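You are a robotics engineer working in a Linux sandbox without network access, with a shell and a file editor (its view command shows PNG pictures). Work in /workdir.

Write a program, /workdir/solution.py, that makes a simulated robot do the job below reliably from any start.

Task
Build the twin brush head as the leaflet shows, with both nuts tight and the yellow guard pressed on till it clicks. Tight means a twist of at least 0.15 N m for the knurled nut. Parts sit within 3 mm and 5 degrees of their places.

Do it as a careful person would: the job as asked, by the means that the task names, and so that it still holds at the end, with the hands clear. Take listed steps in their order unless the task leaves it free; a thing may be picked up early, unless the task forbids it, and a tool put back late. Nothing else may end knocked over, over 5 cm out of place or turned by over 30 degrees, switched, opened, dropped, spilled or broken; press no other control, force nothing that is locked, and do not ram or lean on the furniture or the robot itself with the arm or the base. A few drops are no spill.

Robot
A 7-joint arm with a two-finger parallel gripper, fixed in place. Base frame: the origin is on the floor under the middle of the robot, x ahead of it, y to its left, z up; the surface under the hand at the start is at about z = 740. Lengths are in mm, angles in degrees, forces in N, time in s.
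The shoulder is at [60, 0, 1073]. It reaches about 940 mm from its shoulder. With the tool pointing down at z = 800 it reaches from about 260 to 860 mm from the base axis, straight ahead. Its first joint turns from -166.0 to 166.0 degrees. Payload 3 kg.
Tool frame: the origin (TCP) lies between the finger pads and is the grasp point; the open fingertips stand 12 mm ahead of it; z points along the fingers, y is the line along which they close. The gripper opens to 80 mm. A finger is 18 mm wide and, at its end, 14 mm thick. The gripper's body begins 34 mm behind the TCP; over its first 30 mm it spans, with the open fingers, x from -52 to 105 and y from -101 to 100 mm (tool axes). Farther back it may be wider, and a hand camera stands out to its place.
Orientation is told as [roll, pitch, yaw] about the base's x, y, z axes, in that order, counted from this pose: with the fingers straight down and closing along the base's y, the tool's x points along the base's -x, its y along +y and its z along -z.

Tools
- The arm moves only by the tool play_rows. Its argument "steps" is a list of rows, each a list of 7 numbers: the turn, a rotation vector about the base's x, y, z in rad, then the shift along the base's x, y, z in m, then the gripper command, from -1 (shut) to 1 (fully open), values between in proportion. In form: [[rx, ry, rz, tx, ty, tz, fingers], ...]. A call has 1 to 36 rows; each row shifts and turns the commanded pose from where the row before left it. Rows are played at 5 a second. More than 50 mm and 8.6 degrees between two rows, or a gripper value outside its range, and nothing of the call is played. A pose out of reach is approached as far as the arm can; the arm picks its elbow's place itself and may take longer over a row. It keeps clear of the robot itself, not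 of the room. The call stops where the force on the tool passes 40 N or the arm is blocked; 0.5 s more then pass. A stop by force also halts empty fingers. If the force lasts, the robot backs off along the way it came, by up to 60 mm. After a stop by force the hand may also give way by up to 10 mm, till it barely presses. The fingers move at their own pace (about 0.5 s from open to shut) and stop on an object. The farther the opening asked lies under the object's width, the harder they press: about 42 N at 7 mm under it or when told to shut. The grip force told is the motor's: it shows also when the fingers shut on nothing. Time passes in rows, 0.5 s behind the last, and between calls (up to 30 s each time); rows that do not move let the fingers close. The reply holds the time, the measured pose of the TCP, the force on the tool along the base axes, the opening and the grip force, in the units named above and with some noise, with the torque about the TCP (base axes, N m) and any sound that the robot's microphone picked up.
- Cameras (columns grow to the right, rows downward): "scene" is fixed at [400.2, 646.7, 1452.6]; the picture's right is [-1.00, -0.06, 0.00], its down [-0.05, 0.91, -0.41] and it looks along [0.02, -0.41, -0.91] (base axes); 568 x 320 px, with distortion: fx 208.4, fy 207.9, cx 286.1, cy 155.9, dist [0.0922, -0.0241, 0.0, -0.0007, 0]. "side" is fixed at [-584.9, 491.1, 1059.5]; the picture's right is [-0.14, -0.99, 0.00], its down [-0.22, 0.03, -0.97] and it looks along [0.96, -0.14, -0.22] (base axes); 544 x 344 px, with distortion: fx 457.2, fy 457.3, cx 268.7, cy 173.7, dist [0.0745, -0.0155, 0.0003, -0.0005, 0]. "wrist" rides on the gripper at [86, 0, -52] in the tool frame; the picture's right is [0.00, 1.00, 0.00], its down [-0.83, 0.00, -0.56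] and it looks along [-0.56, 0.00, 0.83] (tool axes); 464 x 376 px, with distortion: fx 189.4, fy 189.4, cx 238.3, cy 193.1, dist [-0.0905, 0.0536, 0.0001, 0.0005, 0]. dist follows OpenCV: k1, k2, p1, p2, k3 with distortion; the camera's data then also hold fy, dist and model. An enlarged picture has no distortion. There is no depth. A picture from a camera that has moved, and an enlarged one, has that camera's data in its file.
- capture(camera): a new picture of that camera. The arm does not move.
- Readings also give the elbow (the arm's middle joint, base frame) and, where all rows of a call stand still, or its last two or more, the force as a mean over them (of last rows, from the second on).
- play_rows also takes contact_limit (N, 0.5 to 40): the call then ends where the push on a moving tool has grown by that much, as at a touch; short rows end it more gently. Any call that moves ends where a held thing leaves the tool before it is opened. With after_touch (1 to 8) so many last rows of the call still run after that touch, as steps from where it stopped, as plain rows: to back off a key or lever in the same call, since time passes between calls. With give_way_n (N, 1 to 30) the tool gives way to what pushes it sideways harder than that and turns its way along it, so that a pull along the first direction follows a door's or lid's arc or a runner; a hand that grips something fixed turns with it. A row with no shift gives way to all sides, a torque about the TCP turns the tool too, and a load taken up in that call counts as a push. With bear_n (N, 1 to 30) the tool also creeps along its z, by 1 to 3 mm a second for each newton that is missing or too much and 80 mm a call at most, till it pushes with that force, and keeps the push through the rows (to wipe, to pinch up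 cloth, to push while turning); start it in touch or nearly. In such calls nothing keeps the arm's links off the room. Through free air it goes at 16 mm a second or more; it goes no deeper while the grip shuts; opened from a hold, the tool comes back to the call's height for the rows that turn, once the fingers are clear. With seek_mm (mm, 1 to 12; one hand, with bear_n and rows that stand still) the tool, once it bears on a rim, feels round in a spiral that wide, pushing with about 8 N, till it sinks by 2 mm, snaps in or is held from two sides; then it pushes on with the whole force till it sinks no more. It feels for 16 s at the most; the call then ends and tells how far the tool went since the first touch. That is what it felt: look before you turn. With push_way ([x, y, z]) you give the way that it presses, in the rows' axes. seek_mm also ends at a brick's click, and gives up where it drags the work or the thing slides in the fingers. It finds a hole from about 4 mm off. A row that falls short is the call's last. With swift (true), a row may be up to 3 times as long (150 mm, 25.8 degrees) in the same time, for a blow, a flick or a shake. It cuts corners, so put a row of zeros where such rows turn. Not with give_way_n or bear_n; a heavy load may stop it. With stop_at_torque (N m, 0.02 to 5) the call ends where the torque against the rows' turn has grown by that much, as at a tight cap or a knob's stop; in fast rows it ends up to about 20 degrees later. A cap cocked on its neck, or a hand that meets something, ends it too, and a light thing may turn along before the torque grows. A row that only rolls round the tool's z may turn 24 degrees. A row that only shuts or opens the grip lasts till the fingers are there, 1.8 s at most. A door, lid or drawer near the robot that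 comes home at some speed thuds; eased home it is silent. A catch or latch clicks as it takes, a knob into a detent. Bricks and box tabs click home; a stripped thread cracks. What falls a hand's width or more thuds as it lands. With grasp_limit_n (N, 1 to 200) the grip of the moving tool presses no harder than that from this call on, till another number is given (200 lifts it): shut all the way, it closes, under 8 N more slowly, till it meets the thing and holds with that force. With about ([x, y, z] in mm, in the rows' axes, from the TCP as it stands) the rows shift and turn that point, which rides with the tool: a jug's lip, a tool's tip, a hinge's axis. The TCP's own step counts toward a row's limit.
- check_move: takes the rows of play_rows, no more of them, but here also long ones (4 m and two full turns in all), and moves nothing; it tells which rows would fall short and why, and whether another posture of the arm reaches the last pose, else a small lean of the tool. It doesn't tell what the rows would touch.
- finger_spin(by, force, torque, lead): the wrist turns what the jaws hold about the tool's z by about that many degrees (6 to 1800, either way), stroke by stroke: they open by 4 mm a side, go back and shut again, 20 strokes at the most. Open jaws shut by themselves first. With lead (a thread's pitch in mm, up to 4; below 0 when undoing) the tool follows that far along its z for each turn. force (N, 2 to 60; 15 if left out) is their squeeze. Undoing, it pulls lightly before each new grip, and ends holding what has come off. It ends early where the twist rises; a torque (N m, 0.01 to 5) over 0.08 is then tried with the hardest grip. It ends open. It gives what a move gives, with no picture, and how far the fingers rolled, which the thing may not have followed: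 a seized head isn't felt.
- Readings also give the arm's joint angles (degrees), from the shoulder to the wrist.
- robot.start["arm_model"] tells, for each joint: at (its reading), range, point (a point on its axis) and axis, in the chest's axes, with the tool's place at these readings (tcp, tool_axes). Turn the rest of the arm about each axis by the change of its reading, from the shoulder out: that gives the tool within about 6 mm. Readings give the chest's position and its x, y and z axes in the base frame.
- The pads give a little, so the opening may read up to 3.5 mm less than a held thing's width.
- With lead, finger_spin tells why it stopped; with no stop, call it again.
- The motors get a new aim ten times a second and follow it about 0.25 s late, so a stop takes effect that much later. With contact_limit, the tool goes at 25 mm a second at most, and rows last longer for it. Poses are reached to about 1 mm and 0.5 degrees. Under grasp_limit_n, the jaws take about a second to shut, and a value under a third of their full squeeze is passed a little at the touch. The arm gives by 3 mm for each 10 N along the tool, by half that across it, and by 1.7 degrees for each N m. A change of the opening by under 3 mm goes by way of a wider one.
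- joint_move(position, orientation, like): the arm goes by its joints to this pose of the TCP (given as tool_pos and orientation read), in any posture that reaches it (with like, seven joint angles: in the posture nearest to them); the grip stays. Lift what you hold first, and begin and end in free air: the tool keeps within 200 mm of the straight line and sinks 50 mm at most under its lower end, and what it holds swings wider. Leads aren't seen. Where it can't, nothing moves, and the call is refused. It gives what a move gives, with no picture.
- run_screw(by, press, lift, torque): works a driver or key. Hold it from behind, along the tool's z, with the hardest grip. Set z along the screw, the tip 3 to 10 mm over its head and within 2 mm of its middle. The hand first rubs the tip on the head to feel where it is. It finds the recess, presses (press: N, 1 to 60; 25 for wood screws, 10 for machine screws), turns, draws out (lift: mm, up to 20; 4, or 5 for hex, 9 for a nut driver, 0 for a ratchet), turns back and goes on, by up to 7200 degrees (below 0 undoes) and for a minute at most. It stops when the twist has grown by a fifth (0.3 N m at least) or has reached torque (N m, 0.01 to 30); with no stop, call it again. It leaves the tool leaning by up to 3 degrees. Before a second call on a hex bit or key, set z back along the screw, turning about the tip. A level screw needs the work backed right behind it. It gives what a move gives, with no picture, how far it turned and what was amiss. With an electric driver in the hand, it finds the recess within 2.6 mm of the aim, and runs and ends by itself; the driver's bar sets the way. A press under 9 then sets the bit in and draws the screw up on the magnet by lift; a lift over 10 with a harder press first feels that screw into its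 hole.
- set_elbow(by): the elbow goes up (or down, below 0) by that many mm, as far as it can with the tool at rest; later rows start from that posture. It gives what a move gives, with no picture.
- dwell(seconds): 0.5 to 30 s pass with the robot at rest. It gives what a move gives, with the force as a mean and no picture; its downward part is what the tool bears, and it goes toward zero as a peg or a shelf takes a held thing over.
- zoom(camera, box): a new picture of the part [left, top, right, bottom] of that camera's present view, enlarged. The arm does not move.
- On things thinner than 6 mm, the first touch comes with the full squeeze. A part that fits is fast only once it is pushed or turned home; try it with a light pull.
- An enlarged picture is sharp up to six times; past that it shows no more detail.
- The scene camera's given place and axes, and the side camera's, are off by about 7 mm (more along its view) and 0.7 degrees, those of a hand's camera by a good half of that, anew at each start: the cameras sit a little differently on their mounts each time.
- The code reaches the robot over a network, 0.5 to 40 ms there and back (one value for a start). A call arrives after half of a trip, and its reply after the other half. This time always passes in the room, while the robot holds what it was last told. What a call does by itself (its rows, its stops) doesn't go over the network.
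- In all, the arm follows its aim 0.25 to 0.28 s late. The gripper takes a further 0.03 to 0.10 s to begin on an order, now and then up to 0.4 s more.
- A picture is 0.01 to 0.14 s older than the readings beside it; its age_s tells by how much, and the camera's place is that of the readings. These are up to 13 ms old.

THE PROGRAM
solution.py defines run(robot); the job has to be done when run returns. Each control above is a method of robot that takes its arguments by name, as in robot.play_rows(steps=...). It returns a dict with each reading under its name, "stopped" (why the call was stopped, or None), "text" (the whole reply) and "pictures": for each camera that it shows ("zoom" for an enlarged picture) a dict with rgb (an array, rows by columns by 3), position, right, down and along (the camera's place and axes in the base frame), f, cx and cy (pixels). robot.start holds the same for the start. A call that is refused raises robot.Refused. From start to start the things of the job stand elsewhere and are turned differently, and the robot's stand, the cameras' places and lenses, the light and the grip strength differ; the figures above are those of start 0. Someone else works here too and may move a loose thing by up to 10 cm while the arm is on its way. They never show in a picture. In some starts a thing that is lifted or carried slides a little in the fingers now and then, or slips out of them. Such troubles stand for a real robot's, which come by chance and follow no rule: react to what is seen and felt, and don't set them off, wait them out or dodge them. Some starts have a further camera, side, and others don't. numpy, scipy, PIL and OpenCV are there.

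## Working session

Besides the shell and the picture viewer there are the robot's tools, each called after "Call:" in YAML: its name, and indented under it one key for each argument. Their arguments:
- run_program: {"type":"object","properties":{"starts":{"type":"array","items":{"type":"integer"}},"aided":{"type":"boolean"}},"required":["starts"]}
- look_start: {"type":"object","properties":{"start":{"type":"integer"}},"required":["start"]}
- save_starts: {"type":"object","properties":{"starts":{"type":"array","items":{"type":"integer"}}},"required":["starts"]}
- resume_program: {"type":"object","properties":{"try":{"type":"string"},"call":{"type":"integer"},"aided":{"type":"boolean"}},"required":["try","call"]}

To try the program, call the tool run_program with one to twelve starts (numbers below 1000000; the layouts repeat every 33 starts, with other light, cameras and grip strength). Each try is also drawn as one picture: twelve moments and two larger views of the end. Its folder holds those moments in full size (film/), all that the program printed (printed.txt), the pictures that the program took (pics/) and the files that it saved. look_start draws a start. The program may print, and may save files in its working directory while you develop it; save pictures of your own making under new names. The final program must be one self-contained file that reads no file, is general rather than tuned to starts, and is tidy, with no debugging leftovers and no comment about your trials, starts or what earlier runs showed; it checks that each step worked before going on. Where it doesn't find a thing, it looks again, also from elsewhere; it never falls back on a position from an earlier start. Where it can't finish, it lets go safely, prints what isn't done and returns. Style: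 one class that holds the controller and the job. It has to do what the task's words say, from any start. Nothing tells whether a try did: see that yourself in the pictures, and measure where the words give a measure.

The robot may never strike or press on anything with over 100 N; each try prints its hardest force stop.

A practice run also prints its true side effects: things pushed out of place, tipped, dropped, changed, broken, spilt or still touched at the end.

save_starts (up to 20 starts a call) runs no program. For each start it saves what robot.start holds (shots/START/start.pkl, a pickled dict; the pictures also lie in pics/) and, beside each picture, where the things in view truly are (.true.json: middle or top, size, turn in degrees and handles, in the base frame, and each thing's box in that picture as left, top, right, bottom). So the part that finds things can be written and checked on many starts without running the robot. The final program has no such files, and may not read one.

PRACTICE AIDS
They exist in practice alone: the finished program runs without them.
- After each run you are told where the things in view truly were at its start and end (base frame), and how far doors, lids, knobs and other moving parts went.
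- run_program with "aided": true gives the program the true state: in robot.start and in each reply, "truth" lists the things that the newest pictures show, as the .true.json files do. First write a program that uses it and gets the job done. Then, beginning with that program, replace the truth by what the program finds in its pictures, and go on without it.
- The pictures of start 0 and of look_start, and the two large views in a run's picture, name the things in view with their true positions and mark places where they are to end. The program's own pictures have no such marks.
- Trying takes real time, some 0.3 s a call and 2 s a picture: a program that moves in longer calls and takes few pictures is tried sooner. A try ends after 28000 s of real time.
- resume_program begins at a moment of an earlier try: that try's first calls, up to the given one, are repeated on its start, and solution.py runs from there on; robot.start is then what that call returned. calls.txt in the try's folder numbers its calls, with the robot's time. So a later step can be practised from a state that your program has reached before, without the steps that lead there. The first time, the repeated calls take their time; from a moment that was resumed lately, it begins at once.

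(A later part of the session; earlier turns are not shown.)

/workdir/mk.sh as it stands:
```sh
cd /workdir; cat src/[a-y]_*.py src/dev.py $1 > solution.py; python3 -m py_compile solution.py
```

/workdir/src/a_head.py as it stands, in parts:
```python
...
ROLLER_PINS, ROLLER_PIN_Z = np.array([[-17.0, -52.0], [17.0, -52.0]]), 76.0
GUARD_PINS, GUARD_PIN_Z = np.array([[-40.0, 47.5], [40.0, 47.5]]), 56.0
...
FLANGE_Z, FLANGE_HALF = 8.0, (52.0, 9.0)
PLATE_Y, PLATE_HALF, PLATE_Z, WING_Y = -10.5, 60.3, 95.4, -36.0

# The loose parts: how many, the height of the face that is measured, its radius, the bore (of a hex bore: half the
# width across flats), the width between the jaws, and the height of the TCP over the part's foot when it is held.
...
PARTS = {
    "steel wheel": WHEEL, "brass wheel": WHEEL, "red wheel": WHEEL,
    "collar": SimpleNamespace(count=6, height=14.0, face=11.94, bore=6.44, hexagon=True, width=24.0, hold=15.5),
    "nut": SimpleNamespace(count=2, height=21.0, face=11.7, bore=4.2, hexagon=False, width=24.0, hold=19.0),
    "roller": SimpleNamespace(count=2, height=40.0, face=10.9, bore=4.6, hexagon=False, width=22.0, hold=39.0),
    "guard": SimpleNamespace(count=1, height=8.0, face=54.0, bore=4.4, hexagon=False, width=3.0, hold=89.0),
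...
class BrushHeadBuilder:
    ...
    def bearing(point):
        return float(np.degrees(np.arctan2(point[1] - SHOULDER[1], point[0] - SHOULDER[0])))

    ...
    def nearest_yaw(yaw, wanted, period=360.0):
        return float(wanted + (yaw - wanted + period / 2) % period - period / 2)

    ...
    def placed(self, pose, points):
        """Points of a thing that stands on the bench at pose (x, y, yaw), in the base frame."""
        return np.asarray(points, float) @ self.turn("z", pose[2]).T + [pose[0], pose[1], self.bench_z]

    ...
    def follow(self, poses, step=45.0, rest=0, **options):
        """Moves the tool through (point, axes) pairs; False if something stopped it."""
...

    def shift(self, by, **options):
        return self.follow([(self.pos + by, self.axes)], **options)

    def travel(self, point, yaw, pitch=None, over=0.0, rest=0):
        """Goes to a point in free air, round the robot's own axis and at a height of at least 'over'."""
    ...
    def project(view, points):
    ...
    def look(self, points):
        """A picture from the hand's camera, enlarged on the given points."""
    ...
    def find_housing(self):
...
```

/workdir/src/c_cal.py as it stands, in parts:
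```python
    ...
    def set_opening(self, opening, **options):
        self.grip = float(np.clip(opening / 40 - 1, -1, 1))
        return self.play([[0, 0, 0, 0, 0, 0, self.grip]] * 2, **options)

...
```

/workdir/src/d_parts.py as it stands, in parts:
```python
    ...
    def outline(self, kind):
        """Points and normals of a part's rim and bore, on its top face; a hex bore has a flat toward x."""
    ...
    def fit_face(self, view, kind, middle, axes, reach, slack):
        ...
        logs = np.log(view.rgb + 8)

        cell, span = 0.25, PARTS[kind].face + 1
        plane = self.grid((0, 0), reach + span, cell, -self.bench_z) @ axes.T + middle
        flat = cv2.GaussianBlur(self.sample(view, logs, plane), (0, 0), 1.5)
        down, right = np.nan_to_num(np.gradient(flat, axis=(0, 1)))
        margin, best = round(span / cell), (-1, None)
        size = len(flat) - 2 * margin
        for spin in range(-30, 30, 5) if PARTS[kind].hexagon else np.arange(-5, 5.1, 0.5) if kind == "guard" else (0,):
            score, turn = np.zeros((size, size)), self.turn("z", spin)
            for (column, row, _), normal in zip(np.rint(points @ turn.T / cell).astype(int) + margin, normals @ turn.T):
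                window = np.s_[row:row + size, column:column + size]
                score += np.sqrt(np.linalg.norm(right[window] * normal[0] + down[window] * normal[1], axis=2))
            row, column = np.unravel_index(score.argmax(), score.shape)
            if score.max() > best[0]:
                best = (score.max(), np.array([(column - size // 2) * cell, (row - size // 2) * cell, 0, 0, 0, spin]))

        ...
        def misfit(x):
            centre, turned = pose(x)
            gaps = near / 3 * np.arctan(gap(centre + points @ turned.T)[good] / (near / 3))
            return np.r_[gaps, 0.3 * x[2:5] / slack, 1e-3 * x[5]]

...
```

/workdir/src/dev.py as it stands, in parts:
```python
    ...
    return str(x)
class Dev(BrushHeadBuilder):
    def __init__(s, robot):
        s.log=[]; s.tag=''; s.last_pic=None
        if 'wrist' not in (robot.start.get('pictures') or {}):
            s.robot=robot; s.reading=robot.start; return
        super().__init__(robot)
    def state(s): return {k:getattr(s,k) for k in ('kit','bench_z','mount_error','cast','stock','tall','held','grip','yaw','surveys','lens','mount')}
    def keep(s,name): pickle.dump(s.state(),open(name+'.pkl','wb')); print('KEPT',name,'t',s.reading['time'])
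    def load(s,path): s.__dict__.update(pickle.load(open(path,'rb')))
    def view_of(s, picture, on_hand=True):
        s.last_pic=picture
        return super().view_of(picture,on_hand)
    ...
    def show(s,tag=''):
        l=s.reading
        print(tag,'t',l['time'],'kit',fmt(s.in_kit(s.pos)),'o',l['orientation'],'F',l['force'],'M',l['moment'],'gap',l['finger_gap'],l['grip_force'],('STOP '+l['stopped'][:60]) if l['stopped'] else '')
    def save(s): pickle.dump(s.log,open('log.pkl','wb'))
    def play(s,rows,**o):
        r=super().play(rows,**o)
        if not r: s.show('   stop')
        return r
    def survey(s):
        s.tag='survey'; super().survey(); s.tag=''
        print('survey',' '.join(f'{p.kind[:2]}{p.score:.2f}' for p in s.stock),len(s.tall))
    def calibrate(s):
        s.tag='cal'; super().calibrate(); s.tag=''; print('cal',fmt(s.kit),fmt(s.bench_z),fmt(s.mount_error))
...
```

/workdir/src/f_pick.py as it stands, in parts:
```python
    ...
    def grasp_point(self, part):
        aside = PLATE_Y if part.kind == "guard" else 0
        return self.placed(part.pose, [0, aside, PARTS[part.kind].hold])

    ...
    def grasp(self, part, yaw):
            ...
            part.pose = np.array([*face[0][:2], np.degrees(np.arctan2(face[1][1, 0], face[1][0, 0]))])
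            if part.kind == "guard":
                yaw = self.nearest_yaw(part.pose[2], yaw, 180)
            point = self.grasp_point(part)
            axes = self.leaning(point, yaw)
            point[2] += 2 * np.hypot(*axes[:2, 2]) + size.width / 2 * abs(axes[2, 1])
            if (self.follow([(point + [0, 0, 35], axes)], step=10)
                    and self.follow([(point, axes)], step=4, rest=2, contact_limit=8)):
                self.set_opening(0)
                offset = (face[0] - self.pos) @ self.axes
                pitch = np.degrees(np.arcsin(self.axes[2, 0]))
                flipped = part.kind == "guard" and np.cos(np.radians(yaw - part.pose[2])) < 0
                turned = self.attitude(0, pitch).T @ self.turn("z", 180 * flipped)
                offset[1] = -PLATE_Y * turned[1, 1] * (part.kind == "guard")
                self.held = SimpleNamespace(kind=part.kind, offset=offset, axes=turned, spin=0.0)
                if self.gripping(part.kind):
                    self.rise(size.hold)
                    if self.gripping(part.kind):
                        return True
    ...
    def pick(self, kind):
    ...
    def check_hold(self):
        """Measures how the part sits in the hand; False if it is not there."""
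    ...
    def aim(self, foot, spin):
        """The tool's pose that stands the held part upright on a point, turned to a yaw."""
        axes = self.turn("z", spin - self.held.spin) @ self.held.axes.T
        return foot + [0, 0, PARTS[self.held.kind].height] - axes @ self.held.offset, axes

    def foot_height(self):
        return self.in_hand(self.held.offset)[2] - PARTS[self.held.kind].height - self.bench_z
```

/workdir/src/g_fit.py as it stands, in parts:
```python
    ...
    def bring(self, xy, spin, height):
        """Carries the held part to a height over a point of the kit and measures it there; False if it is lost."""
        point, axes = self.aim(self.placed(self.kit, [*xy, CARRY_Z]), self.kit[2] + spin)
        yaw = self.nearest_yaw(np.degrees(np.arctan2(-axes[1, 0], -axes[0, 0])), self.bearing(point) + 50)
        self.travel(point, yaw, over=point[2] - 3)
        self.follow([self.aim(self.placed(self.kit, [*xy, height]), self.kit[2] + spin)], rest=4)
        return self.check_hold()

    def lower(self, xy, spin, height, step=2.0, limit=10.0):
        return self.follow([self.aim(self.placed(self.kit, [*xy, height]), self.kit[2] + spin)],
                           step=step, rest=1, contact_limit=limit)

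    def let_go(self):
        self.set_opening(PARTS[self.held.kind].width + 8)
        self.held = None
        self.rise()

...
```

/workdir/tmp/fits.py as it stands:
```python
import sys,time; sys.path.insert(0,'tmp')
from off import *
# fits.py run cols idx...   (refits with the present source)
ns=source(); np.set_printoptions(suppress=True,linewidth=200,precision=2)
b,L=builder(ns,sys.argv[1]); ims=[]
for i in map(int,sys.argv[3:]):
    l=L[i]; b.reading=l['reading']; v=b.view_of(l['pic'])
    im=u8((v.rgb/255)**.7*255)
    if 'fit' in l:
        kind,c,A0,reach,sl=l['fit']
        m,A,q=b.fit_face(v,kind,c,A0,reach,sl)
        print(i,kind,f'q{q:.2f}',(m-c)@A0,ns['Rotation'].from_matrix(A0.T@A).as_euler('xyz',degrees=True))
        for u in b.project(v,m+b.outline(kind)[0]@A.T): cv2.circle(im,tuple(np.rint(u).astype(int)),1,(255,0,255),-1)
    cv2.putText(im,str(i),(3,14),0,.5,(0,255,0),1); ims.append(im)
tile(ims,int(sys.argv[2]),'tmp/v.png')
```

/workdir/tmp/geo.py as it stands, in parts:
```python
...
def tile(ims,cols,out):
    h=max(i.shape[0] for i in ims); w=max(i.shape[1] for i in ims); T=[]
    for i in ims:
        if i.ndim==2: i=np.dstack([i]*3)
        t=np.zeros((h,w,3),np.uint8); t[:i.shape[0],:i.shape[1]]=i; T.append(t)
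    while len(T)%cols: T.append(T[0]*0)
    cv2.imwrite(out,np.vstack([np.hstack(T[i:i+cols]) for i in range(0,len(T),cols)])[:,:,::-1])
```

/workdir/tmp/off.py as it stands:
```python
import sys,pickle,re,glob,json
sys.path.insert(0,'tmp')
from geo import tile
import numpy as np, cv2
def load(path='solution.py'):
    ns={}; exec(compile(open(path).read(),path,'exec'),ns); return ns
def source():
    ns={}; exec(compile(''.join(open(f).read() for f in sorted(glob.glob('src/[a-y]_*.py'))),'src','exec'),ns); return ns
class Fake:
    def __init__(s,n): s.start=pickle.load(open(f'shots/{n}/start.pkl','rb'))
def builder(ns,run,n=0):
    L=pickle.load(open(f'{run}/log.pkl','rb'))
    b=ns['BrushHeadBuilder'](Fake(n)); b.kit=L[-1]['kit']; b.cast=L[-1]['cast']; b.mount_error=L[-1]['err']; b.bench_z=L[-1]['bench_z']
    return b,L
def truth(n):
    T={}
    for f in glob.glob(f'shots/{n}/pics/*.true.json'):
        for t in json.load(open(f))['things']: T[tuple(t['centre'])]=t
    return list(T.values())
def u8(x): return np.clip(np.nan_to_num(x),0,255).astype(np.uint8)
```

```bash
cd /workdir; cut -c1-170 runs/013_start0/printed.txt | head -8; tail -32 runs/013_start0/calls.txt | head -14; python3 tmp/fits.py runs/013_start0 4 1 2 3 7
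```

```text
grasp nut [216.4, 499.7, 0.0] r 524 turn -30 cost 0.14 t 521.9
  fit#1 nut bench q0.64 d [-0.1, 1.4, -0.0] rot [0.0, 0.0, 5.4] gap 40.1
  fit#2 nut hand q0.71 d [-0.2, -0.3, 0.5] rot [-0.1, -1.0, 7.5] gap 23.0
over t 535.0 kit [-24.9, -1.2, 165.0] o [-0.3, 0.1, 45.2] F [-0.7, -0.2, -1.0] M [0.04, 0.0, 0.01] gap 23.0 41.7 
   stop t 538.5 kit [-24.8, 0.3, 154.5] o [0.1, 1.3, 37.9] F [-0.5, -0.7, 0.6] M [0.0, 0.01, -0.05] gap 23.0 42.0 STOP stopped in row 8: the force on the tool changed by 
down t 538.5 kit [-24.8, 0.3, 154.5] o [0.1, 1.3, 37.9] F [-0.5, -0.7, 0.6] M [0.0, 0.01, -0.05] gap 23.0 42.0 STOP stopped in row 8: the force on the tool changed by as 
foot 135.8422196618451
spin t 601.7 kit [-25.3, -0.0, 151.8] o [-0.8, -0.3, -73.9] F [0.3, 0.1, -0.4] M [0.02, 0.0, -0.01] gap 37.4 0.1 
315 535.0 s play_rows
316 535.0 s zoom
317 536.4 s play_rows
318 538.5 s play_rows
319 601.7 s finger_spin
320 665.2 s finger_spin
321 734.9 s finger_spin
322 736.0 s play_rows
323 736.7 s play_rows
324 741.3 s play_rows
325 741.3 s zoom
326 744.6 s play_rows
327 744.6 s zoom
328 749.3 s play_rows
1 nut q0.64 [-0.07  1.39 -0.  ] [0.01 0.01 5.4 ]
2 nut q0.71 [-0.22 -0.26  0.54] [-0.1  -1.04  7.52]
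```

View /workdir/tmp/v.png

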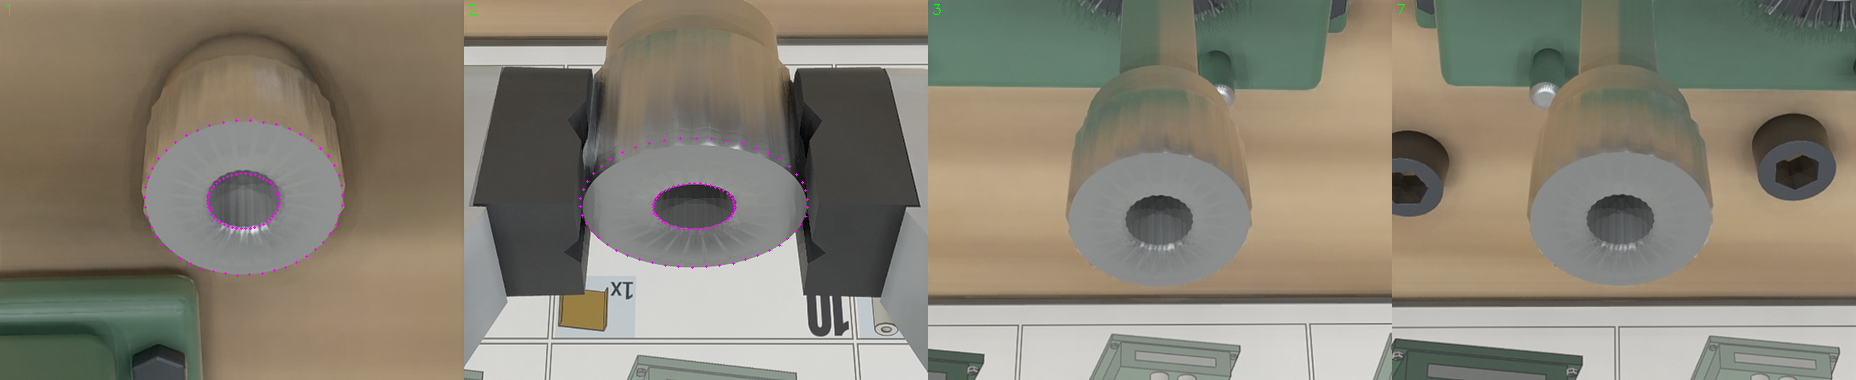

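```bash
cd /workdir && ls runs/012_start0/pics | wc -l; ls runs/012_start0/pics | head -6; python3 - <<'E'
s=open('src/d_parts.py').read()
s=s.replace("return np.r_[gaps, 0.3 * x[2:5] / slack, 1e-3 * x[5]]","return np.r_[gaps, 0.3 * x[2:5] / slack, x[5] * (len(spins) == 1)]")
s=s.replace('''        for spin in range(-30, 30, 5) if PARTS[kind].hexagon else np.arange(-5, 5.1, 0.5) if kind == "guard" else (0,):''','''        spins = range(-30, 30, 5) if PARTS[kind].hexagon else np.arange(-5, 5.1, 0.5) if kind == "guard" else (0,)
        for spin in spins:''')
open('src/d_parts.py','w').write(s)
s=open('src/f_pick.py').read()
s=s.replace('''        aside = PLATE_Y if part.kind == "guard" else 0
        return self.placed(part.pose, [0, aside, PARTS[part.kind].hold])''','''        aside = (GUARD_GRIP_X, PLATE_Y) if part.kind == "guard" else (0, 0)
        return self.placed(part.pose, [*aside, PARTS[part.kind].hold])''')
s=s.replace('''                self.set_opening(0)
''','''                self.set_opening(0)
                self.tag = ''
''') if 0 else s
open('src/f_pick.py','w').write(s)
s=open('src/a_head.py').read()
s=s.replace('''PLATE_Y, PLATE_HALF, PLATE_Z, WING_Y = -10.5, 60.3, 95.4, -36.0
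''','''PLATE_Y, PLATE_HALF, PLATE_Z, WING_Y = -10.5, 60.3, 95.4, -36.0
GUARD_GRIP_X = -8.0                        # here a finger has room beside the top wheel
''')
s=s.replace('''    def shift(self''','''    def settle(self, point, axes):
        """Goes to a pose in free air and takes out what the joints' friction leaves of the way."""
        for _ in range(3):
            self.follow([(point, axes)], step=20, rest=2)
            if np.linalg.norm((self.pos - point)[:2]) < 0.45:
                break

    def shift(self''')
open('src/a_head.py','w').write(s)
s=open('src/dev.py').read()
s=s.replace("        if not r: s.show('   stop')\n","        if not r: s.show('   stop')\n        ex={k:v for k,v in s.reading.items() if k not in KNOWN}\n        if ex: print('   EXTRA',s.reading['time'],ex)\n")
s=s.replace("class Dev","KNOWN={'stopped', 'text', 'time', 'tool_pos', 'orientation', 'force', 'moment', 'finger_gap', 'grip_force', 'joint angles', 'elbow', 'chest position', 'chest axes', 'pictures', 'arm_model','mean force'}\nclass Dev")
s=s.replace("('STOP '+l['stopped'][:60])","('STOP '+l['stopped'][8:45])")
open('src/dev.py','w').write(s)
E
cat > tmp/x7.py <<'E'
def run(robot):
    b=Dev(robot)
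    def over(xy,spin,h): b.settle(*b.aim(b.placed(b.kit,[*xy,h]),b.kit[2]+spin)); b.show('settled')
    def snap(tag,pts,h,turn=90,xy=(0,0)):
        b.travel(b.placed(b.kit,[*xy,h]),b.nearest_yaw(b.kit[2]+turn,b.bearing(b.kit)+50),rest=4); b.tag=tag; b.look(b.placed(b.kit,pts)); b.tag=''
    try:
        b.find_housing(); b.calibrate(); b.survey()
        for xy in ROLLER_PINS:
            b.pick('roller'); b.bring(xy,90,ROLLER_PIN_Z+10); over(xy,90,ROLLER_PIN_Z+3)
            b.lower(xy,90,64,limit=15); b.show('down'); b.let_go()
            snap('seat roller',[[x,-52+y,z] for x in (-35,35) for y in (-15,15) for z in (40,90)],175,xy=(0,-52))
        b.pick('guard'); xy=(0,47.5); print(b.bring(xy,0,GUARD_PIN_Z+10)); over(xy,0,GUARD_PIN_Z+3)
        b.lower(xy,0,36,step=1,limit=12); b.show('down'); print('foot',b.foot_height()); b.check_hold()
        for f in (12,20,30):
            b.play([[0,0,0,0,0,0,b.grip]]*8,bear_n=f); b.show(f'bear {f}'); print('foot',b.foot_height(), 'click' in b.reading['text'])
        b.check_hold(); print('foot',b.foot_height())
        b.let_go()
        snap('seat guard',[[x,47.5+y,z] for x in (-60,60) for y in (-15,15) for z in (40,60)],175,turn=180,xy=(0,60))
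    finally: b.save()
E
sh mk.sh tmp/x7.py
```

```text
182
000_scene.json
000_scene.png
000_side.json
000_side.png
000_wrist.json
000_wrist.png
```

Call:
run_program:
  starts: [0,2,5,7]

```text
start 0: the program ran to its end; ended at 230 s after 145 calls; force stops 0; side effects: none; picture: runs/014_start0/film.png
truly, at the start (base frame, mm): steel wire wheel middle [23.0, 580.0, 747.0], turned -136.0 degrees; spacer collar middle [429.0, 182.0, 747.0], turned -4.0 degrees; steel wire wheel middle [224.0, 395.0, 747.0], turned 24.0 degrees; spacer collar middle [348.0, 198.0, 747.0], turned -101.0 degrees; brass wire wheel middle [115.0, 681.0, 747.0], turned -138.0 degrees; spacer collar middle [438.0, 250.0, 747.0], turned -146.0 degrees; brass wire wheel middle [185.0, 632.0, 747.0], turned -20.0 degrees; spacer collar middle [343.0, 293.0, 747.0], turned -55.0 degrees; red nylon wheel middle [248.0, 730.0, 747.0], turned -158.0 degrees; spacer collar middle [345.0, 641.0, 747.0], turned -31.0 degrees; red nylon wheel middle [87.0, 519.0, 747.0], turned -81.0 degrees; spacer collar middle [488.0, 527.0, 747.0], turned -72.0 degrees; guide roller middle [539.0, 152.0, 760.0], turned -11.0 degrees; guide roller middle [295.0, 268.0, 760.0], turned -34.0 degrees; knurled nut middle [648.0, 341.0, 750.0], turned 88.0 degrees; knurled nut middle [215.0, 500.0, 750.0], turned 135.0 degrees
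truly, at the end (base frame, mm): steel wire wheel middle [23.0, 580.0, 747.0], turned -136.0 degrees; spacer collar middle [429.0, 182.0, 747.0], turned -4.0 degrees; steel wire wheel middle [224.0, 395.0, 747.0], turned 24.0 degrees; spacer collar middle [348.0, 198.0, 747.0], turned -101.0 degrees; brass wire wheel middle [115.0, 681.0, 747.0], turned -138.0 degrees; spacer collar middle [438.0, 250.0, 747.0], turned -146.0 degrees; brass wire wheel middle [185.0, 632.0, 747.0], turned -20.0 degrees; spacer collar middle [343.0, 293.0, 747.0], turned -55.0 degrees; red nylon wheel middle [248.0, 730.0, 747.0], turned -158.0 degrees; spacer collar middle [345.0, 641.0, 747.0], turned -31.0 degrees; red nylon wheel middle [87.0, 519.0, 747.0], turned -81.0 degrees; spacer collar middle [488.0, 527.0, 747.0], turned -72.0 degrees; guide roller middle [322.0, 461.0, 800.0], turned -60.0 degrees; guide roller middle [298.0, 484.0, 800.0], turned 158.0 degrees; knurled nut middle [648.0, 341.0, 750.0], turned 88.0 degrees; knurled nut middle [215.0, 500.0, 750.0], turned 135.0 degrees
382.7, 208.0] r 627 turn -10 cost 0.08 t 194.1
   EXTRA 195.1 {"joints allow a turn about the tool's z of": [140.0, -250.0]}
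   EXTRA 196.8 {"joints allow a turn about the tool's z of": [140.0, -250.0]}
  fit#49 guard bench q0.92 d [-0.8, 0.0, -0.1] rot [0.0, -0.1, 1.4] gap 18.9
   EXTRA 198.2 {"joints allow a turn about the tool's z of": [140.0, -250.0]}
   EXTRA 200.9 {"joints allow a turn about the tool's z of": [140.0, -250.0]}
   EXTRA 202.0 {"joints allow a turn about the tool's z of": [140.0, -250.0]}
   EXTRA 203.4 {"joints allow a turn about the tool's z of": [110.0, -250.0]}
   EXTRA 206.8 {"joints allow a turn about the tool's z of": [190.0, -170.0]}
   EXTRA 208.7 {"joints allow a turn about the tool's z of": [230.0, -170.0]}
  fit#50 guard hand q0.67 d [1.2, -0.1, 0.4] rot [-0.1, -0.6, 0.2] gap 2.9
True
   EXTRA 210.3 {"joints allow a turn about the tool's z of": [230.0, -170.0]}
   EXTRA 211.4 {"joints allow a turn about the tool's z of": [230.0, -170.0]}
   EXTRA 212.5 {"joints allow a turn about the tool's z of": [230.0, -170.0]}
settled t 212.5 kit [-8.0, 36.7, 147.4] o [0.1, -0.6, 134.9] F [-0.2, 0.6, -1.9] M [0.06, 0.0, -0.02] gap 2.9 42.4 
   EXTRA 217.8 {"joints allow a turn about the tool's z of": [230.0, -170.0], 'heard': 'snap'}
down t 217.8 kit [-7.7, 37.4, 128.9] o [-0.1, -0.2, 134.9] F [-0.3, 1.1, 7.7] M [-0.18, -0.04, 0.05] gap 2.9 41.6 
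foot 40.31270125973322
  fit#51 guard hand q0.64 d [-0.1, -0.2, -1.1] rot [-0.1, 0.9, 0.4] gap 2.9
   EXTRA 220.4 {"joints allow a turn about the tool's z of": [230.0, -170.0]}
bear 12 t 220.4 kit [-7.7, 37.4, 128.9] o [-0.1, -0.2, 134.9] F [-1.7, -0.1, 9.3] M [-0.2, -0.15, 0.01] gap 2.9 41.6 
foot 39.23187749659223 False
   EXTRA 222.5 {"joints allow a turn about the tool's z of": [230.0, -170.0]}
bear 20 t 222.5 kit [-7.8, 37.4, 128.9] o [-0.2, -0.3, 134.9] F [-2.4, -3.1, 17.8] M [-0.16, -0.01, -0.1] gap 2.9 42.1 
foot 39.23663472206613 False
   EXTRA 224.6 {"joints allow a turn about the tool's z of": [230.0, -170.0]}
bear 30 t 224.6 kit [-7.8, 37.4, 128.9] o [-0.3, -0.3, 134.9] F [-5.0, -7.7, 29.5] M [-0.13, 0.05, -0.11] gap 2.9 41.6 
foot 39.255043760032436 False
  fit#52 guard hand q0.70 d [0.5, -0.0, 0.2] rot [-0.0, -0.2, 0.3] gap 2.9
foot 39.480367304567835
   EXTRA 227.3 {"joints allow a turn about the tool's z of": [230.0, -170.0]}
   EXTRA 228.2 {"joints allow a turn about the tool's z of": [230.0, -170.0]}
   EXTRA 229.7 {"joints allow a turn about the tool's z of": [200.0, -160.0]}

start 2: the program ran to its end; ended at 174 s after 107 calls; force stops 0; side effects: none; picture: runs/014_start2/film.png
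truly, at the start (base frame, mm): steel wire wheel middle [74.0, 516.0, 747.0], turned -40.0 degrees; spacer collar middle [641.0, 416.0, 747.0], turned 10.0 degrees; steel wire wheel middle [447.0, 594.0, 747.0], turned -72.0 degrees; spacer collar middle [208.0, 418.0, 747.0], turned -87.0 degrees; brass wire wheel middle [182.0, 495.0, 747.0], turned -163.0 degrees; spacer collar middle [580.0, 220.0, 747.0], turned 139.0 degrees; brass wire wheel middle [233.0, 737.0, 747.0], turned 11.0 degrees; spacer collar middle [533.0, 113.0, 747.0], turned 22.0 degrees; red nylon wheel middle [102.0, 743.0, 747.0], turned 124.0 degrees; spacer collar middle [345.0, 274.0, 747.0], turned -20.0 degrees; red nylon wheel middle [190.0, 635.0, 747.0], turned -160.0 degrees; spacer collar middle [299.0, 353.0, 747.0], turned 106.0 degrees; guide roller middle [575.0, 479.0, 760.0], turned -126.0 degrees; guide roller middle [359.0, 190.0, 760.0], turned -92.0 degrees; knurled nut middle [697.0, 393.0, 750.0], turned -179.0 degrees; knurled nut middle [501.0, 161.0, 750.0], turned 27.0 degrees
truly, at the end (base frame, mm): steel wire wheel middle [74.0, 516.0, 747.0], turned -40.0 degrees; spacer collar middle [641.0, 416.0, 747.0], turned 10.0 degrees; steel wire wheel middle [447.0, 594.0, 747.0], turned -72.0 degrees; spacer collar middle [208.0, 418.0, 747.0], turned -87.0 degrees; brass wire wheel middle [182.0, 495.0, 747.0], turned -163.0 degrees; spacer collar middle [580.0, 220.0, 747.0], turned 139.0 degrees; brass wire wheel middle [233.0, 737.0, 747.0], turned 11.0 degrees; spacer collar middle [533.0, 113.0, 747.0], turned 22.0 degrees; red nylon wheel middle [102.0, 743.0, 747.0], turned 124.0 degrees; spacer collar middle [345.0, 274.0, 747.0], turned -20.0 degrees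; red nylon wheel middle [190.0, 635.0, 747.0], turned -160.0 degrees; spacer collar middle [299.0, 353.0, 747.0], turned 106.0 degrees; guide roller middle [306.0, 413.0, 751.0], turned -53.0 degrees; guide roller middle [284.0, 479.0, 826.0], turned -130.0 degrees; knurled nut middle [697.0, 393.0, 750.0], turned -179.0 degrees; knurled nut middle [501.0, 161.0, 750.0], turned 27.0 degrees
0.0, -100.0]}
   EXTRA 145.9 {"joints allow a turn about the tool's z of": [300.0, -100.0]}
   EXTRA 147.0 {"joints allow a turn about the tool's z of": [300.0, -100.0]}
   EXTRA 148.3 {"joints allow a turn about the tool's z of": [260.0, -100.0]}
   EXTRA 150.6 {"joints allow a turn about the tool's z of": [190.0, -170.0]}
   EXTRA 152.5 {"joints allow a turn about the tool's z of": [230.0, -170.0]}
  fit#33 guard hand q0.73 d [-0.9, 0.4, -1.5] rot [-0.1, 0.1, 0.0] gap 2.7
True
   EXTRA 154.2 {"joints allow a turn about the tool's z of": [230.0, -170.0]}
   EXTRA 155.3 {"joints allow a turn about the tool's z of": [230.0, -170.0]}
   EXTRA 156.4 {"joints allow a turn about the tool's z of": [230.0, -170.0]}
settled t 156.4 kit [-6.9, 36.2, 150.7] o [0.1, 0.5, 135.0] F [-0.2, -0.6, -1.5] M [-0.02, 0.01, 0.0] gap 2.7 36.7 
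   stop t 161.8 kit [-7.2, 37.3, 129.7] o [-0.1, 0.3, 135.0] F [2.2, 4.9, -1.3] M [0.03, 0.02, 0.08] gap 2.7 37.0 STOP in row 24: the force on the tool chan
   EXTRA 161.8 {"joints allow a turn about the tool's z of": [230.0, -170.0], 'heard': 'snap', 'stopped in row 24': "the force on the tool changed by as much as was asked; the commanded pose now lies on the row's line, as far along as the tool got"}
down t 161.8 kit [-7.2, 37.3, 129.7] o [-0.1, 0.3, 135.0] F [2.2, 4.9, -1.3] M [0.03, 0.02, 0.08] gap 2.7 37.0 STOP in row 24: the force on the tool chan
foot 38.621898184429256
  fit#34 guard hand q0.60 d [0.1, -0.2, 0.0] rot [0.1, 0.6, 0.1] gap 2.7
   EXTRA 164.5 {"joints allow a turn about the tool's z of": [230.0, -170.0]}
bear 12 t 164.5 kit [-7.2, 37.3, 129.7] o [-0.2, 0.3, 135.0] F [-1.4, 0.6, 9.1] M [-0.1, 0.02, -0.11] gap 2.7 37.0 
foot 38.686062220770964 False
   EXTRA 166.6 {"joints allow a turn about the tool's z of": [230.0, -170.0]}
bear 20 t 166.6 kit [-7.2, 37.3, 129.7] o [-0.3, 0.3, 135.0] F [-2.6, -1.4, 18.3] M [-0.11, 0.02, 0.01] gap 2.7 36.8 
foot 38.70532928884154 False
   EXTRA 168.7 {"joints allow a turn about the tool's z of": [230.0, -170.0]}
bear 30 t 168.7 kit [-7.2, 37.3, 129.7] o [-0.4, 0.3, 135.0] F [-4.4, -6.5, 27.5] M [-0.21, 0.13, 0.05] gap 2.7 37.2 
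foot 38.724849302856796 False
  fit#35 guard hand q0.61 d [0.1, -0.5, -0.1] rot [0.0, -0.0, 0.1] gap 2.7
foot 38.660565706466514
   EXTRA 171.4 {"joints allow a turn about the tool's z of": [230.0, -170.0]}
   EXTRA 172.3 {"joints allow a turn about the tool's z of": [230.0, -170.0]}
   EXTRA 173.9 {"joints allow a turn about the tool's z of": [200.0, -160.0]}

start 5: the program ran to its end; ended at 171 s after 109 calls; force stops 0; side effects: none; picture: runs/014_start5/film.png
truly, at the start (base frame, mm): steel wire wheel middle [653.0, 319.0, 747.0], turned -77.0 degrees; spacer collar middle [752.0, 193.0, 747.0], turned 134.0 degrees; steel wire wheel middle [456.0, 332.0, 747.0], turned 127.0 degrees; spacer collar middle [441.0, 220.0, 747.0], turned 158.0 degrees; brass wire wheel middle [469.0, 430.0, 747.0], turned -59.0 degrees; spacer collar middle [429.0, -134.0, 747.0], turned -110.0 degrees; brass wire wheel middle [637.0, 456.0, 747.0], turned -121.0 degrees; spacer collar middle [587.0, -121.0, 747.0], turned -111.0 degrees; red nylon wheel middle [565.0, 278.0, 747.0], turned -177.0 degrees; spacer collar middle [492.0, -216.0, 747.0], turned 86.0 degrees; red nylon wheel middle [437.0, 130.0, 747.0], turned 63.0 degrees; spacer collar middle [504.0, 45.0, 747.0], turned -5.0 degrees; guide roller middle [453.0, -35.0, 760.0], turned -145.0 degrees; guide roller middle [527.0, -46.0, 760.0], turned -122.0 degrees; knurled nut middle [662.0, -162.0, 750.0], turned 168.0 degrees; knurled nut middle [743.0, -115.0, 750.0], turned 151.0 degrees
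truly, at the end (base frame, mm): steel wire wheel middle [653.0, 319.0, 747.0], turned -77.0 degrees; spacer collar middle [752.0, 193.0, 747.0], turned 134.0 degrees; steel wire wheel middle [456.0, 332.0, 747.0], turned 127.0 degrees; spacer collar middle [441.0, 220.0, 747.0], turned 158.0 degrees; brass wire wheel middle [469.0, 430.0, 747.0], turned -59.0 degrees; spacer collar middle [429.0, -134.0, 747.0], turned -110.0 degrees; brass wire wheel middle [637.0, 456.0, 747.0], turned -121.0 degrees; spacer collar middle [587.0, -121.0, 747.0], turned -111.0 degrees; red nylon wheel middle [565.0, 278.0, 747.0], turned -177.0 degrees; spacer collar middle [492.0, -216.0, 747.0], turned 86.0 degrees; red nylon wheel middle [437.0, 130.0, 747.0], turned 63.0 degrees; spacer collar middle [504.0, 45.0, 747.0], turned -5.0 degrees; guide roller middle [496.0, 141.0, 760.0], turned 171.0 degrees; guide roller middle [553.0, 98.0, 800.0], turned -161.0 degrees; knurled nut middle [662.0, -162.0, 750.0], turned 168.0 degrees; knurled nut middle [743.0, -115.0, 750.0], turned 151.0 degrees
.0, -120.0]}
  fit#32 guard bench q0.88 d [-1.4, -0.1, -0.1] rot [-0.0, -0.2, 1.2] gap 18.9
   EXTRA 141.2 {"joints allow a turn about the tool's z of": [240.0, -120.0]}
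   EXTRA 144.0 {"joints allow a turn about the tool's z of": [240.0, -120.0]}
   EXTRA 145.1 {"joints allow a turn about the tool's z of": [240.0, -120.0]}
   EXTRA 146.5 {"joints allow a turn about the tool's z of": [240.0, -110.0]}
   EXTRA 149.3 {"joints allow a turn about the tool's z of": [190.0, -140.0]}
   EXTRA 151.2 {"joints allow a turn about the tool's z of": [200.0, -170.0]}
  fit#33 guard hand q0.61 d [0.2, -0.5, 0.4] rot [0.1, -0.8, -0.2] gap 3.2
True
   EXTRA 153.0 {"joints allow a turn about the tool's z of": [230.0, -170.0]}
settled t 153.0 kit [-8.6, 37.8, 146.4] o [-0.2, -0.6, 90.1] F [0.0, 0.6, -1.5] M [-0.01, 0.01, 0.0] gap 3.2 27.9 
   stop t 158.1 kit [-9.9, 37.5, 128.5] o [-0.1, -0.2, 90.0] F [-1.7, 2.5, 1.0] M [-0.09, 0.02, -0.05] gap 3.2 28.6 STOP in row 23: the force on the tool chan
   EXTRA 158.1 {"joints allow a turn about the tool's z of": [230.0, -170.0], 'heard': 'snap', 'stopped in row 23': "the force on the tool changed by as much as was asked; the commanded pose now lies on the row's line, as far along as the tool got"}
down t 158.1 kit [-9.9, 37.5, 128.5] o [-0.1, -0.2, 90.0] F [-1.7, 2.5, 1.0] M [-0.09, 0.02, -0.05] gap 3.2 28.6 STOP in row 23: the force on the tool chan
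foot 40.23378155390935
  fit#34 guard hand q0.53 d [-0.2, 0.3, -1.8] rot [0.0, 1.5, 0.1] gap 3.2
   EXTRA 160.9 {"joints allow a turn about the tool's z of": [230.0, -170.0]}
bear 12 t 160.9 kit [-9.9, 37.5, 128.5] o [0.0, -0.3, 90.0] F [-6.6, 1.1, 12.0] M [-0.2, 0.01, -0.06] gap 3.2 28.2 
foot 38.38750268794672 False
   EXTRA 163.0 {"joints allow a turn about the tool's z of": [230.0, -170.0]}
bear 20 t 163.0 kit [-10.0, 37.6, 128.5] o [-0.1, -0.4, 90.0] F [-8.8, 0.9, 16.4] M [-0.16, 0.05, -0.04] gap 3.2 27.9 
foot 38.38945058363356 False
   EXTRA 165.2 {"joints allow a turn about the tool's z of": [230.0, -170.0]}
bear 30 t 165.2 kit [-9.7, 37.8, 126.6] o [-0.2, -0.7, 90.0] F [-13.9, 0.0, 27.9] M [0.02, 0.11, -0.01] gap 3.2 27.8 
foot 36.4607208501651 False
  fit#35 guard hand q0.56 d [-0.1, 0.2, -0.2] rot [0.0, 1.1, 0.3] gap 3.2
foot 36.312804279917486
   EXTRA 168.2 {"joints allow a turn about the tool's z of": [230.0, -170.0]}
   EXTRA 169.1 {"joints allow a turn about the tool's z of": [200.0, -170.0]}
   EXTRA 170.7 {"joints allow a turn about the tool's z of": [230.0, -160.0]}

start 7: the program ran to its end; ended at 165 s after 108 calls; force stops 0; side effects: none; picture: runs/014_start7/film.png
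truly, at the start (base frame, mm): steel wire wheel middle [600.0, -9.0, 747.0], turned 51.0 degrees; spacer collar middle [629.0, -413.0, 747.0], turned 82.0 degrees; steel wire wheel middle [582.0, -121.0, 747.0], turned 48.0 degrees; spacer collar middle [320.0, -414.0, 747.0], turned 101.0 degrees; brass wire wheel middle [697.0, -51.0, 747.0], turned -116.0 degrees; spacer collar middle [465.0, -549.0, 747.0], turned 166.0 degrees; brass wire wheel middle [813.0, -204.0, 747.0], turned 133.0 degrees; spacer collar middle [182.0, -433.0, 747.0], turned 55.0 degrees; red nylon wheel middle [478.0, -189.0, 747.0], turned -110.0 degrees; spacer collar middle [499.0, -488.0, 747.0], turned -91.0 degrees; red nylon wheel middle [668.0, -267.0, 747.0], turned 37.0 degrees; spacer collar middle [284.0, -331.0, 747.0], turned -18.0 degrees; guide roller middle [313.0, -510.0, 760.0], turned -69.0 degrees; guide roller middle [343.0, -314.0, 760.0], turned 120.0 degrees; knurled nut middle [233.0, -584.0, 750.0], turned 3.0 degrees; knurled nut middle [385.0, -440.0, 750.0], turned -35.0 degrees
truly, at the end (base frame, mm): steel wire wheel middle [600.0, -9.0, 747.0], turned 51.0 degrees; spacer collar middle [629.0, -413.0, 747.0], turned 82.0 degrees; steel wire wheel middle [582.0, -121.0, 747.0], turned 48.0 degrees; spacer collar middle [320.0, -414.0, 747.0], turned 101.0 degrees; brass wire wheel middle [697.0, -51.0, 747.0], turned -116.0 degrees; spacer collar middle [465.0, -549.0, 747.0], turned 166.0 degrees; brass wire wheel middle [813.0, -204.0, 747.0], turned 133.0 degrees; spacer collar middle [182.0, -433.0, 747.0], turned 55.0 degrees; red nylon wheel middle [478.0, -189.0, 747.0], turned -110.0 degrees; spacer collar middle [499.0, -488.0, 747.0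], turned -91.0 degrees; red nylon wheel middle [668.0, -267.0, 747.0], turned 37.0 degrees; spacer collar middle [284.0, -331.0, 747.0], turned -18.0 degrees; guide roller middle [485.0, -298.0, 800.0], turned -62.0 degrees; guide roller middle [460.0, -322.0, 800.0], turned 80.0 degrees; knurled nut middle [233.0, -584.0, 750.0], turned 3.0 degrees; knurled nut middle [385.0, -440.0, 750.0], turned -35.0 degrees
6.4 {"joints allow a turn about the tool's z of": [110.0, -220.0]}
   EXTRA 129.9 {"joints allow a turn about the tool's z of": [130.0, -220.0]}
grasp guard [363.4, -712.8, 225.0] r 775 turn 112 cost 0.00 t 129.9
   EXTRA 133.4 {"joints allow a turn about the tool's z of": [240.0, -110.0]}
   EXTRA 135.1 {"joints allow a turn about the tool's z of": [240.0, -110.0]}
  fit#32 guard bench q0.81 d [-0.2, 0.3, -0.2] rot [-0.0, -0.2, 1.6] gap 18.7
   EXTRA 136.5 {"joints allow a turn about the tool's z of": [240.0, -110.0]}
   EXTRA 139.2 {"joints allow a turn about the tool's z of": [250.0, -110.0]}
   EXTRA 140.3 {"joints allow a turn about the tool's z of": [250.0, -110.0]}
   EXTRA 141.8 {"joints allow a turn about the tool's z of": [240.0, -110.0]}
   EXTRA 144.3 {"joints allow a turn about the tool's z of": [200.0, -160.0]}
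   EXTRA 146.3 {"joints allow a turn about the tool's z of": [230.0, -160.0]}
  fit#33 guard hand q0.68 d [0.5, -0.7, 0.6] rot [-0.1, -0.8, -0.1] gap 2.7
True
   EXTRA 147.9 {"joints allow a turn about the tool's z of": [240.0, -160.0]}
settled t 147.9 kit [-6.8, 37.8, 146.8] o [0.0, -0.7, 44.9] F [-0.8, 0.1, -1.3] M [0.02, -0.01, 0.01] gap 2.7 41.9 
   EXTRA 153.3 {"joints allow a turn about the tool's z of": [240.0, -160.0], 'heard': 'snap'}
down t 153.3 kit [-7.4, 37.8, 128.4] o [-0.2, -0.1, 45.4] F [-2.2, 1.0, 8.6] M [-0.07, 0.23, -0.01] gap 2.7 42.4 
foot 40.39586991805493
  fit#34 guard hand q0.67 d [-0.2, 0.3, -1.1] rot [0.0, 0.7, 0.1] gap 2.7
   EXTRA 155.9 {"joints allow a turn about the tool's z of": [240.0, -160.0]}
bear 12 t 155.9 kit [-7.4, 37.8, 128.4] o [-0.2, -0.2, 45.4] F [-3.2, 2.8, 10.4] M [-0.01, 0.14, 0.02] gap 2.7 42.0 
foot 39.24220355974069 False
   EXTRA 158.1 {"joints allow a turn about the tool's z of": [240.0, -160.0]}
bear 20 t 158.1 kit [-7.3, 37.8, 128.3] o [-0.3, -0.2, 45.4] F [-6.6, 4.4, 19.4] M [-0.04, 0.22, -0.03] gap 2.7 41.6 
foot 39.16033766098826 False
   EXTRA 160.2 {"joints allow a turn about the tool's z of": [240.0, -160.0]}
bear 30 t 160.2 kit [-7.4, 37.9, 128.3] o [-0.4, -0.2, 45.4] F [-8.2, 5.8, 27.5] M [0.04, 0.2, -0.08] gap 2.7 42.2 
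foot 39.178718798241675 False
  fit#35 guard hand q0.69 d [0.0, -0.4, 0.3] rot [0.1, -0.2, 0.1] gap 2.7
foot 39.43619526596524
   EXTRA 162.9 {"joints allow a turn about the tool's z of": [240.0, -160.0]}
   EXTRA 163.8 {"joints allow a turn about the tool's z of": [240.0, -160.0]}
   EXTRA 165.4 {"joints allow a turn about the tool's z of": [210.0, -160.0]}
```

```bash
cd /workdir && for n in 2 5 7; do grep -v "EXTRA.*]}$" runs/014_start$n/printed.txt | sed '/grasp guard/,$d' | cut -c1-200; done; python3 - <<'E'
import sys; sys.path.insert(0,'tmp')
from off import *
ns=source(); ims=[]
for n in (2,5):
  b,L=builder(ns,f'runs/014_start{n}')
  for i,l in enumerate(L):
    if l['tag']=='seat roller' or ('fit' in l and l['fit'][0]=='roller'):
        v=b.view_of(l['pic']); im=u8((v.rgb/255)**.8*255).copy()
        if 'fit' in l:
            m,A,q=l['got']
            for u in b.project(v,m+b.outline('roller')[0]@A.T): cv2.circle(im,tuple(np.rint(u).astype(int)),1,(255,0,255),-1)
        cv2.putText(im,f'{n}:{i}',(3,20),0,.7,(0,255,0),2); ims.append(cv2.resize(im,(300,246),interpolation=cv2.INTER_AREA))
tile(ims,6,'tmp/v.png')
E
```

```text
cal [346.5, 509.5, 315.1] 740.39 [0.3, -6.8, 1.1, 0.1, 0.5, -0.3]
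survey co1.00 st1.00 st0.99 nu0.99 co0.99 co0.99 co0.98 ro0.96 co0.95 co0.95 ro0.92 br0.91 re0.90 nu0.90 re0.72 br0.69 gu0.99 2421
grasp roller [357.9, 190.2, 0.0] r 353 turn 45 cost 0.00 t 80.8
  fit#24 roller bench q0.51 d [0.7, -1.0, 0.1] rot [0.0, -0.1, 0.0] gap 38.4
  fit#25 roller hand q0.52 d [3.3, 0.4, -1.5] rot [-0.4, -0.5, -0.0] gap 20.9
settled t 98.3 kit [-16.3, -55.1, 120.2] o [0.5, 0.7, 44.9] F [-0.7, -0.2, 0.1] M [0.01, 0.0, -0.01] gap 20.9 37.1 
   stop t 100.4 kit [-16.6, -54.2, 115.4] o [0.6, 0.4, 44.9] F [0.3, -0.3, 1.4] M [0.0, 0.02, 0.0] gap 20.9 37.5 STOP in row 8: the force on the tool chang
   EXTRA 100.4 {"joints allow a turn about the tool's z of": [140.0, -270.0], 'stopped in row 8': "the force on the tool changed by as much as was asked; the commanded pose now lies on the row's line,
down t 100.4 kit [-16.6, -54.2, 115.4] o [0.6, 0.4, 44.9] F [0.3, -0.3, 1.4] M [0.0, 0.02, 0.0] gap 20.9 37.5 STOP in row 8: the force on the tool chang
grasp roller [573.9, 478.2, 0.0] r 702 turn 145 cost 2.10 t 106.8
  fit#28 roller bench q0.50 d [-2.1, -1.3, 0.0] rot [-0.0, 0.0, 0.0] gap 38.0
  fit#29 roller hand q0.49 d [4.4, 0.3, -2.2] rot [-0.0, 0.0, 0.0] gap 20.7
settled t 127.5 kit [17.4, -57.0, 120.9] o [-0.3, 0.2, 44.7] F [0.5, -0.1, -0.9] M [-0.02, 0.04, -0.01] gap 20.7 37.1 
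   stop t 129.5 kit [17.4, -56.1, 115.9] o [0.2, 0.2, 45.2] F [-0.3, -0.7, 2.5] M [-0.04, 0.0, 0.02] gap 20.7 37.4 STOP in row 8: the force on the tool chang
   EXTRA 129.5 {"joints allow a turn about the tool's z of": [140.0, -260.0], 'stopped in row 8': "the force on the tool changed by as much as was asked; the commanded pose now lies on the row's line,
down t 129.5 kit [17.4, -56.1, 115.9] o [0.2, 0.2, 45.2] F [-0.3, -0.7, 2.5] M [-0.04, 0.0, 0.02] gap 20.7 37.4 STOP in row 8: the force on the tool chang
cal [604.9, 115.3, 270.0] 740.50 [3.5, -2.6, 1.3, -0.6, 0.1, 0.1]
survey st1.00 st0.99 ro0.99 co0.99 nu0.99 co0.99 co0.98 nu0.98 co0.98 co0.98 re0.97 co0.97 br0.95 ro0.95 re0.93 br0.79 gu1.00 2450
grasp roller [451.9, -34.7, 0.0] r 393 turn 45 cost 0.00 t 81.8
  fit#24 roller bench q0.51 d [0.6, -0.1, 0.1] rot [-0.0, -0.1, 0.0] gap 38.3
  fit#25 roller hand q0.51 d [2.7, -0.1, -1.6] rot [-0.2, -0.8, -0.0] gap 20.9
settled t 99.3 kit [-17.4, -55.8, 120.6] o [0.2, 0.7, 0.2] F [0.0, 0.0, 0.4] M [0.04, 0.02, -0.01] gap 20.9 27.9 
   stop t 101.5 kit [-17.0, -55.3, 116.4] o [0.2, 0.4, 0.2] F [-0.3, -0.2, 0.3] M [0.04, -0.02, -0.01] gap 20.9 28.0 STOP in row 8: the force on the tool chang
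   EXTRA 101.5 {"joints allow a turn about the tool's z of": [110.0, -260.0], 'stopped in row 8': "the force on the tool changed by as much as was asked; the commanded pose now lies on the row's line,
down t 101.5 kit [-17.0, -55.3, 116.4] o [0.2, 0.4, 0.2] F [-0.3, -0.2, 0.3] M [0.04, -0.02, -0.01] gap 20.9 28.0 STOP in row 8: the force on the tool chang
grasp roller [525.9, -44.7, 0.0] r 468 turn 45 cost 0.00 t 107.3
  fit#28 roller bench q0.52 d [-0.2, -1.8, 0.1] rot [0.0, -0.0, -0.0] gap 37.8
  fit#29 roller hand q0.52 d [2.5, 0.4, -1.1] rot [-0.2, -0.5, 0.0] gap 21.1
settled t 124.8 kit [17.1, -54.3, 119.5] o [0.1, 0.7, 0.2] F [0.0, 0.0, -0.2] M [0.02, 0.0, 0.0] gap 21.1 28.0 
down t 127.2 kit [17.4, -53.1, 105.9] o [0.2, 0.3, -0.3] F [2.2, 1.0, 0.0] M [0.02, -0.13, -0.01] gap 21.1 28.3 
cal [508.7, -346.5, 225.1] 740.02 [-1.3, 1.8, 3.9, 0.4, -0.1, 0.2]
survey co1.00 nu1.00 st1.00 co1.00 nu1.00 co0.99 st0.99 ro0.97 br0.95 co0.94 re0.94 ro0.94 co0.94 co0.90 re0.85 br0.61 gu1.00 2494
grasp roller [313.4, -509.8, 0.0] r 569 turn 45 cost 0.00 t 78.9
  fit#24 roller bench q0.54 d [-0.8, -0.3, 0.1] rot [-0.0, -0.0, -0.0] gap 37.7
  fit#25 roller hand q0.51 d [2.7, -0.1, -1.6] rot [-0.1, -0.1, -0.0] gap 21.0
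settled t 96.6 kit [-17.0, -54.6, 119.7] o [0.1, -0.1, -44.9] F [-0.2, -0.5, -0.1] M [-0.03, 0.0, 0.0] gap 21.0 42.1 
   stop t 98.6 kit [-17.1, -55.5, 114.0] o [0.2, -0.4, -44.9] F [0.6, 0.8, -0.6] M [-0.03, 0.01, 0.0] gap 21.0 41.6 STOP in row 7: the force on the tool chang
   EXTRA 98.6 {"joints allow a turn about the tool's z of": [110.0, -260.0], 'stopped in row 7': "the force on the tool changed by as much as was asked; the commanded pose now lies on the row's line, 
down t 98.6 kit [-17.1, -55.5, 114.0] o [0.2, -0.4, -44.9] F [0.6, 0.8, -0.6] M [-0.03, 0.01, 0.0] gap 21.0 41.6 STOP in row 7: the force on the tool chang
grasp roller [343.4, -313.8, 0.0] r 423 turn 45 cost 0.00 t 104.1
  fit#28 roller bench q0.49 d [-0.8, 0.3, 0.1] rot [0.0, -0.0, -0.0] gap 37.9
  fit#29 roller hand q0.69 d [4.5, 0.1, -2.4] rot [-0.6, 1.9, 0.0] gap 21.0
settled t 120.5 kit [17.2, -56.5, 120.4] o [0.9, -1.9, -44.8] F [0.6, 0.4, 0.0] M [-0.01, 0.0, 0.02] gap 21.0 41.8 
down t 122.8 kit [16.9, -54.8, 106.7] o [1.0, -2.1, -44.8] F [2.6, -0.2, 0.2] M [-0.03, -0.09, -0.01] gap 21.0 41.6 
```

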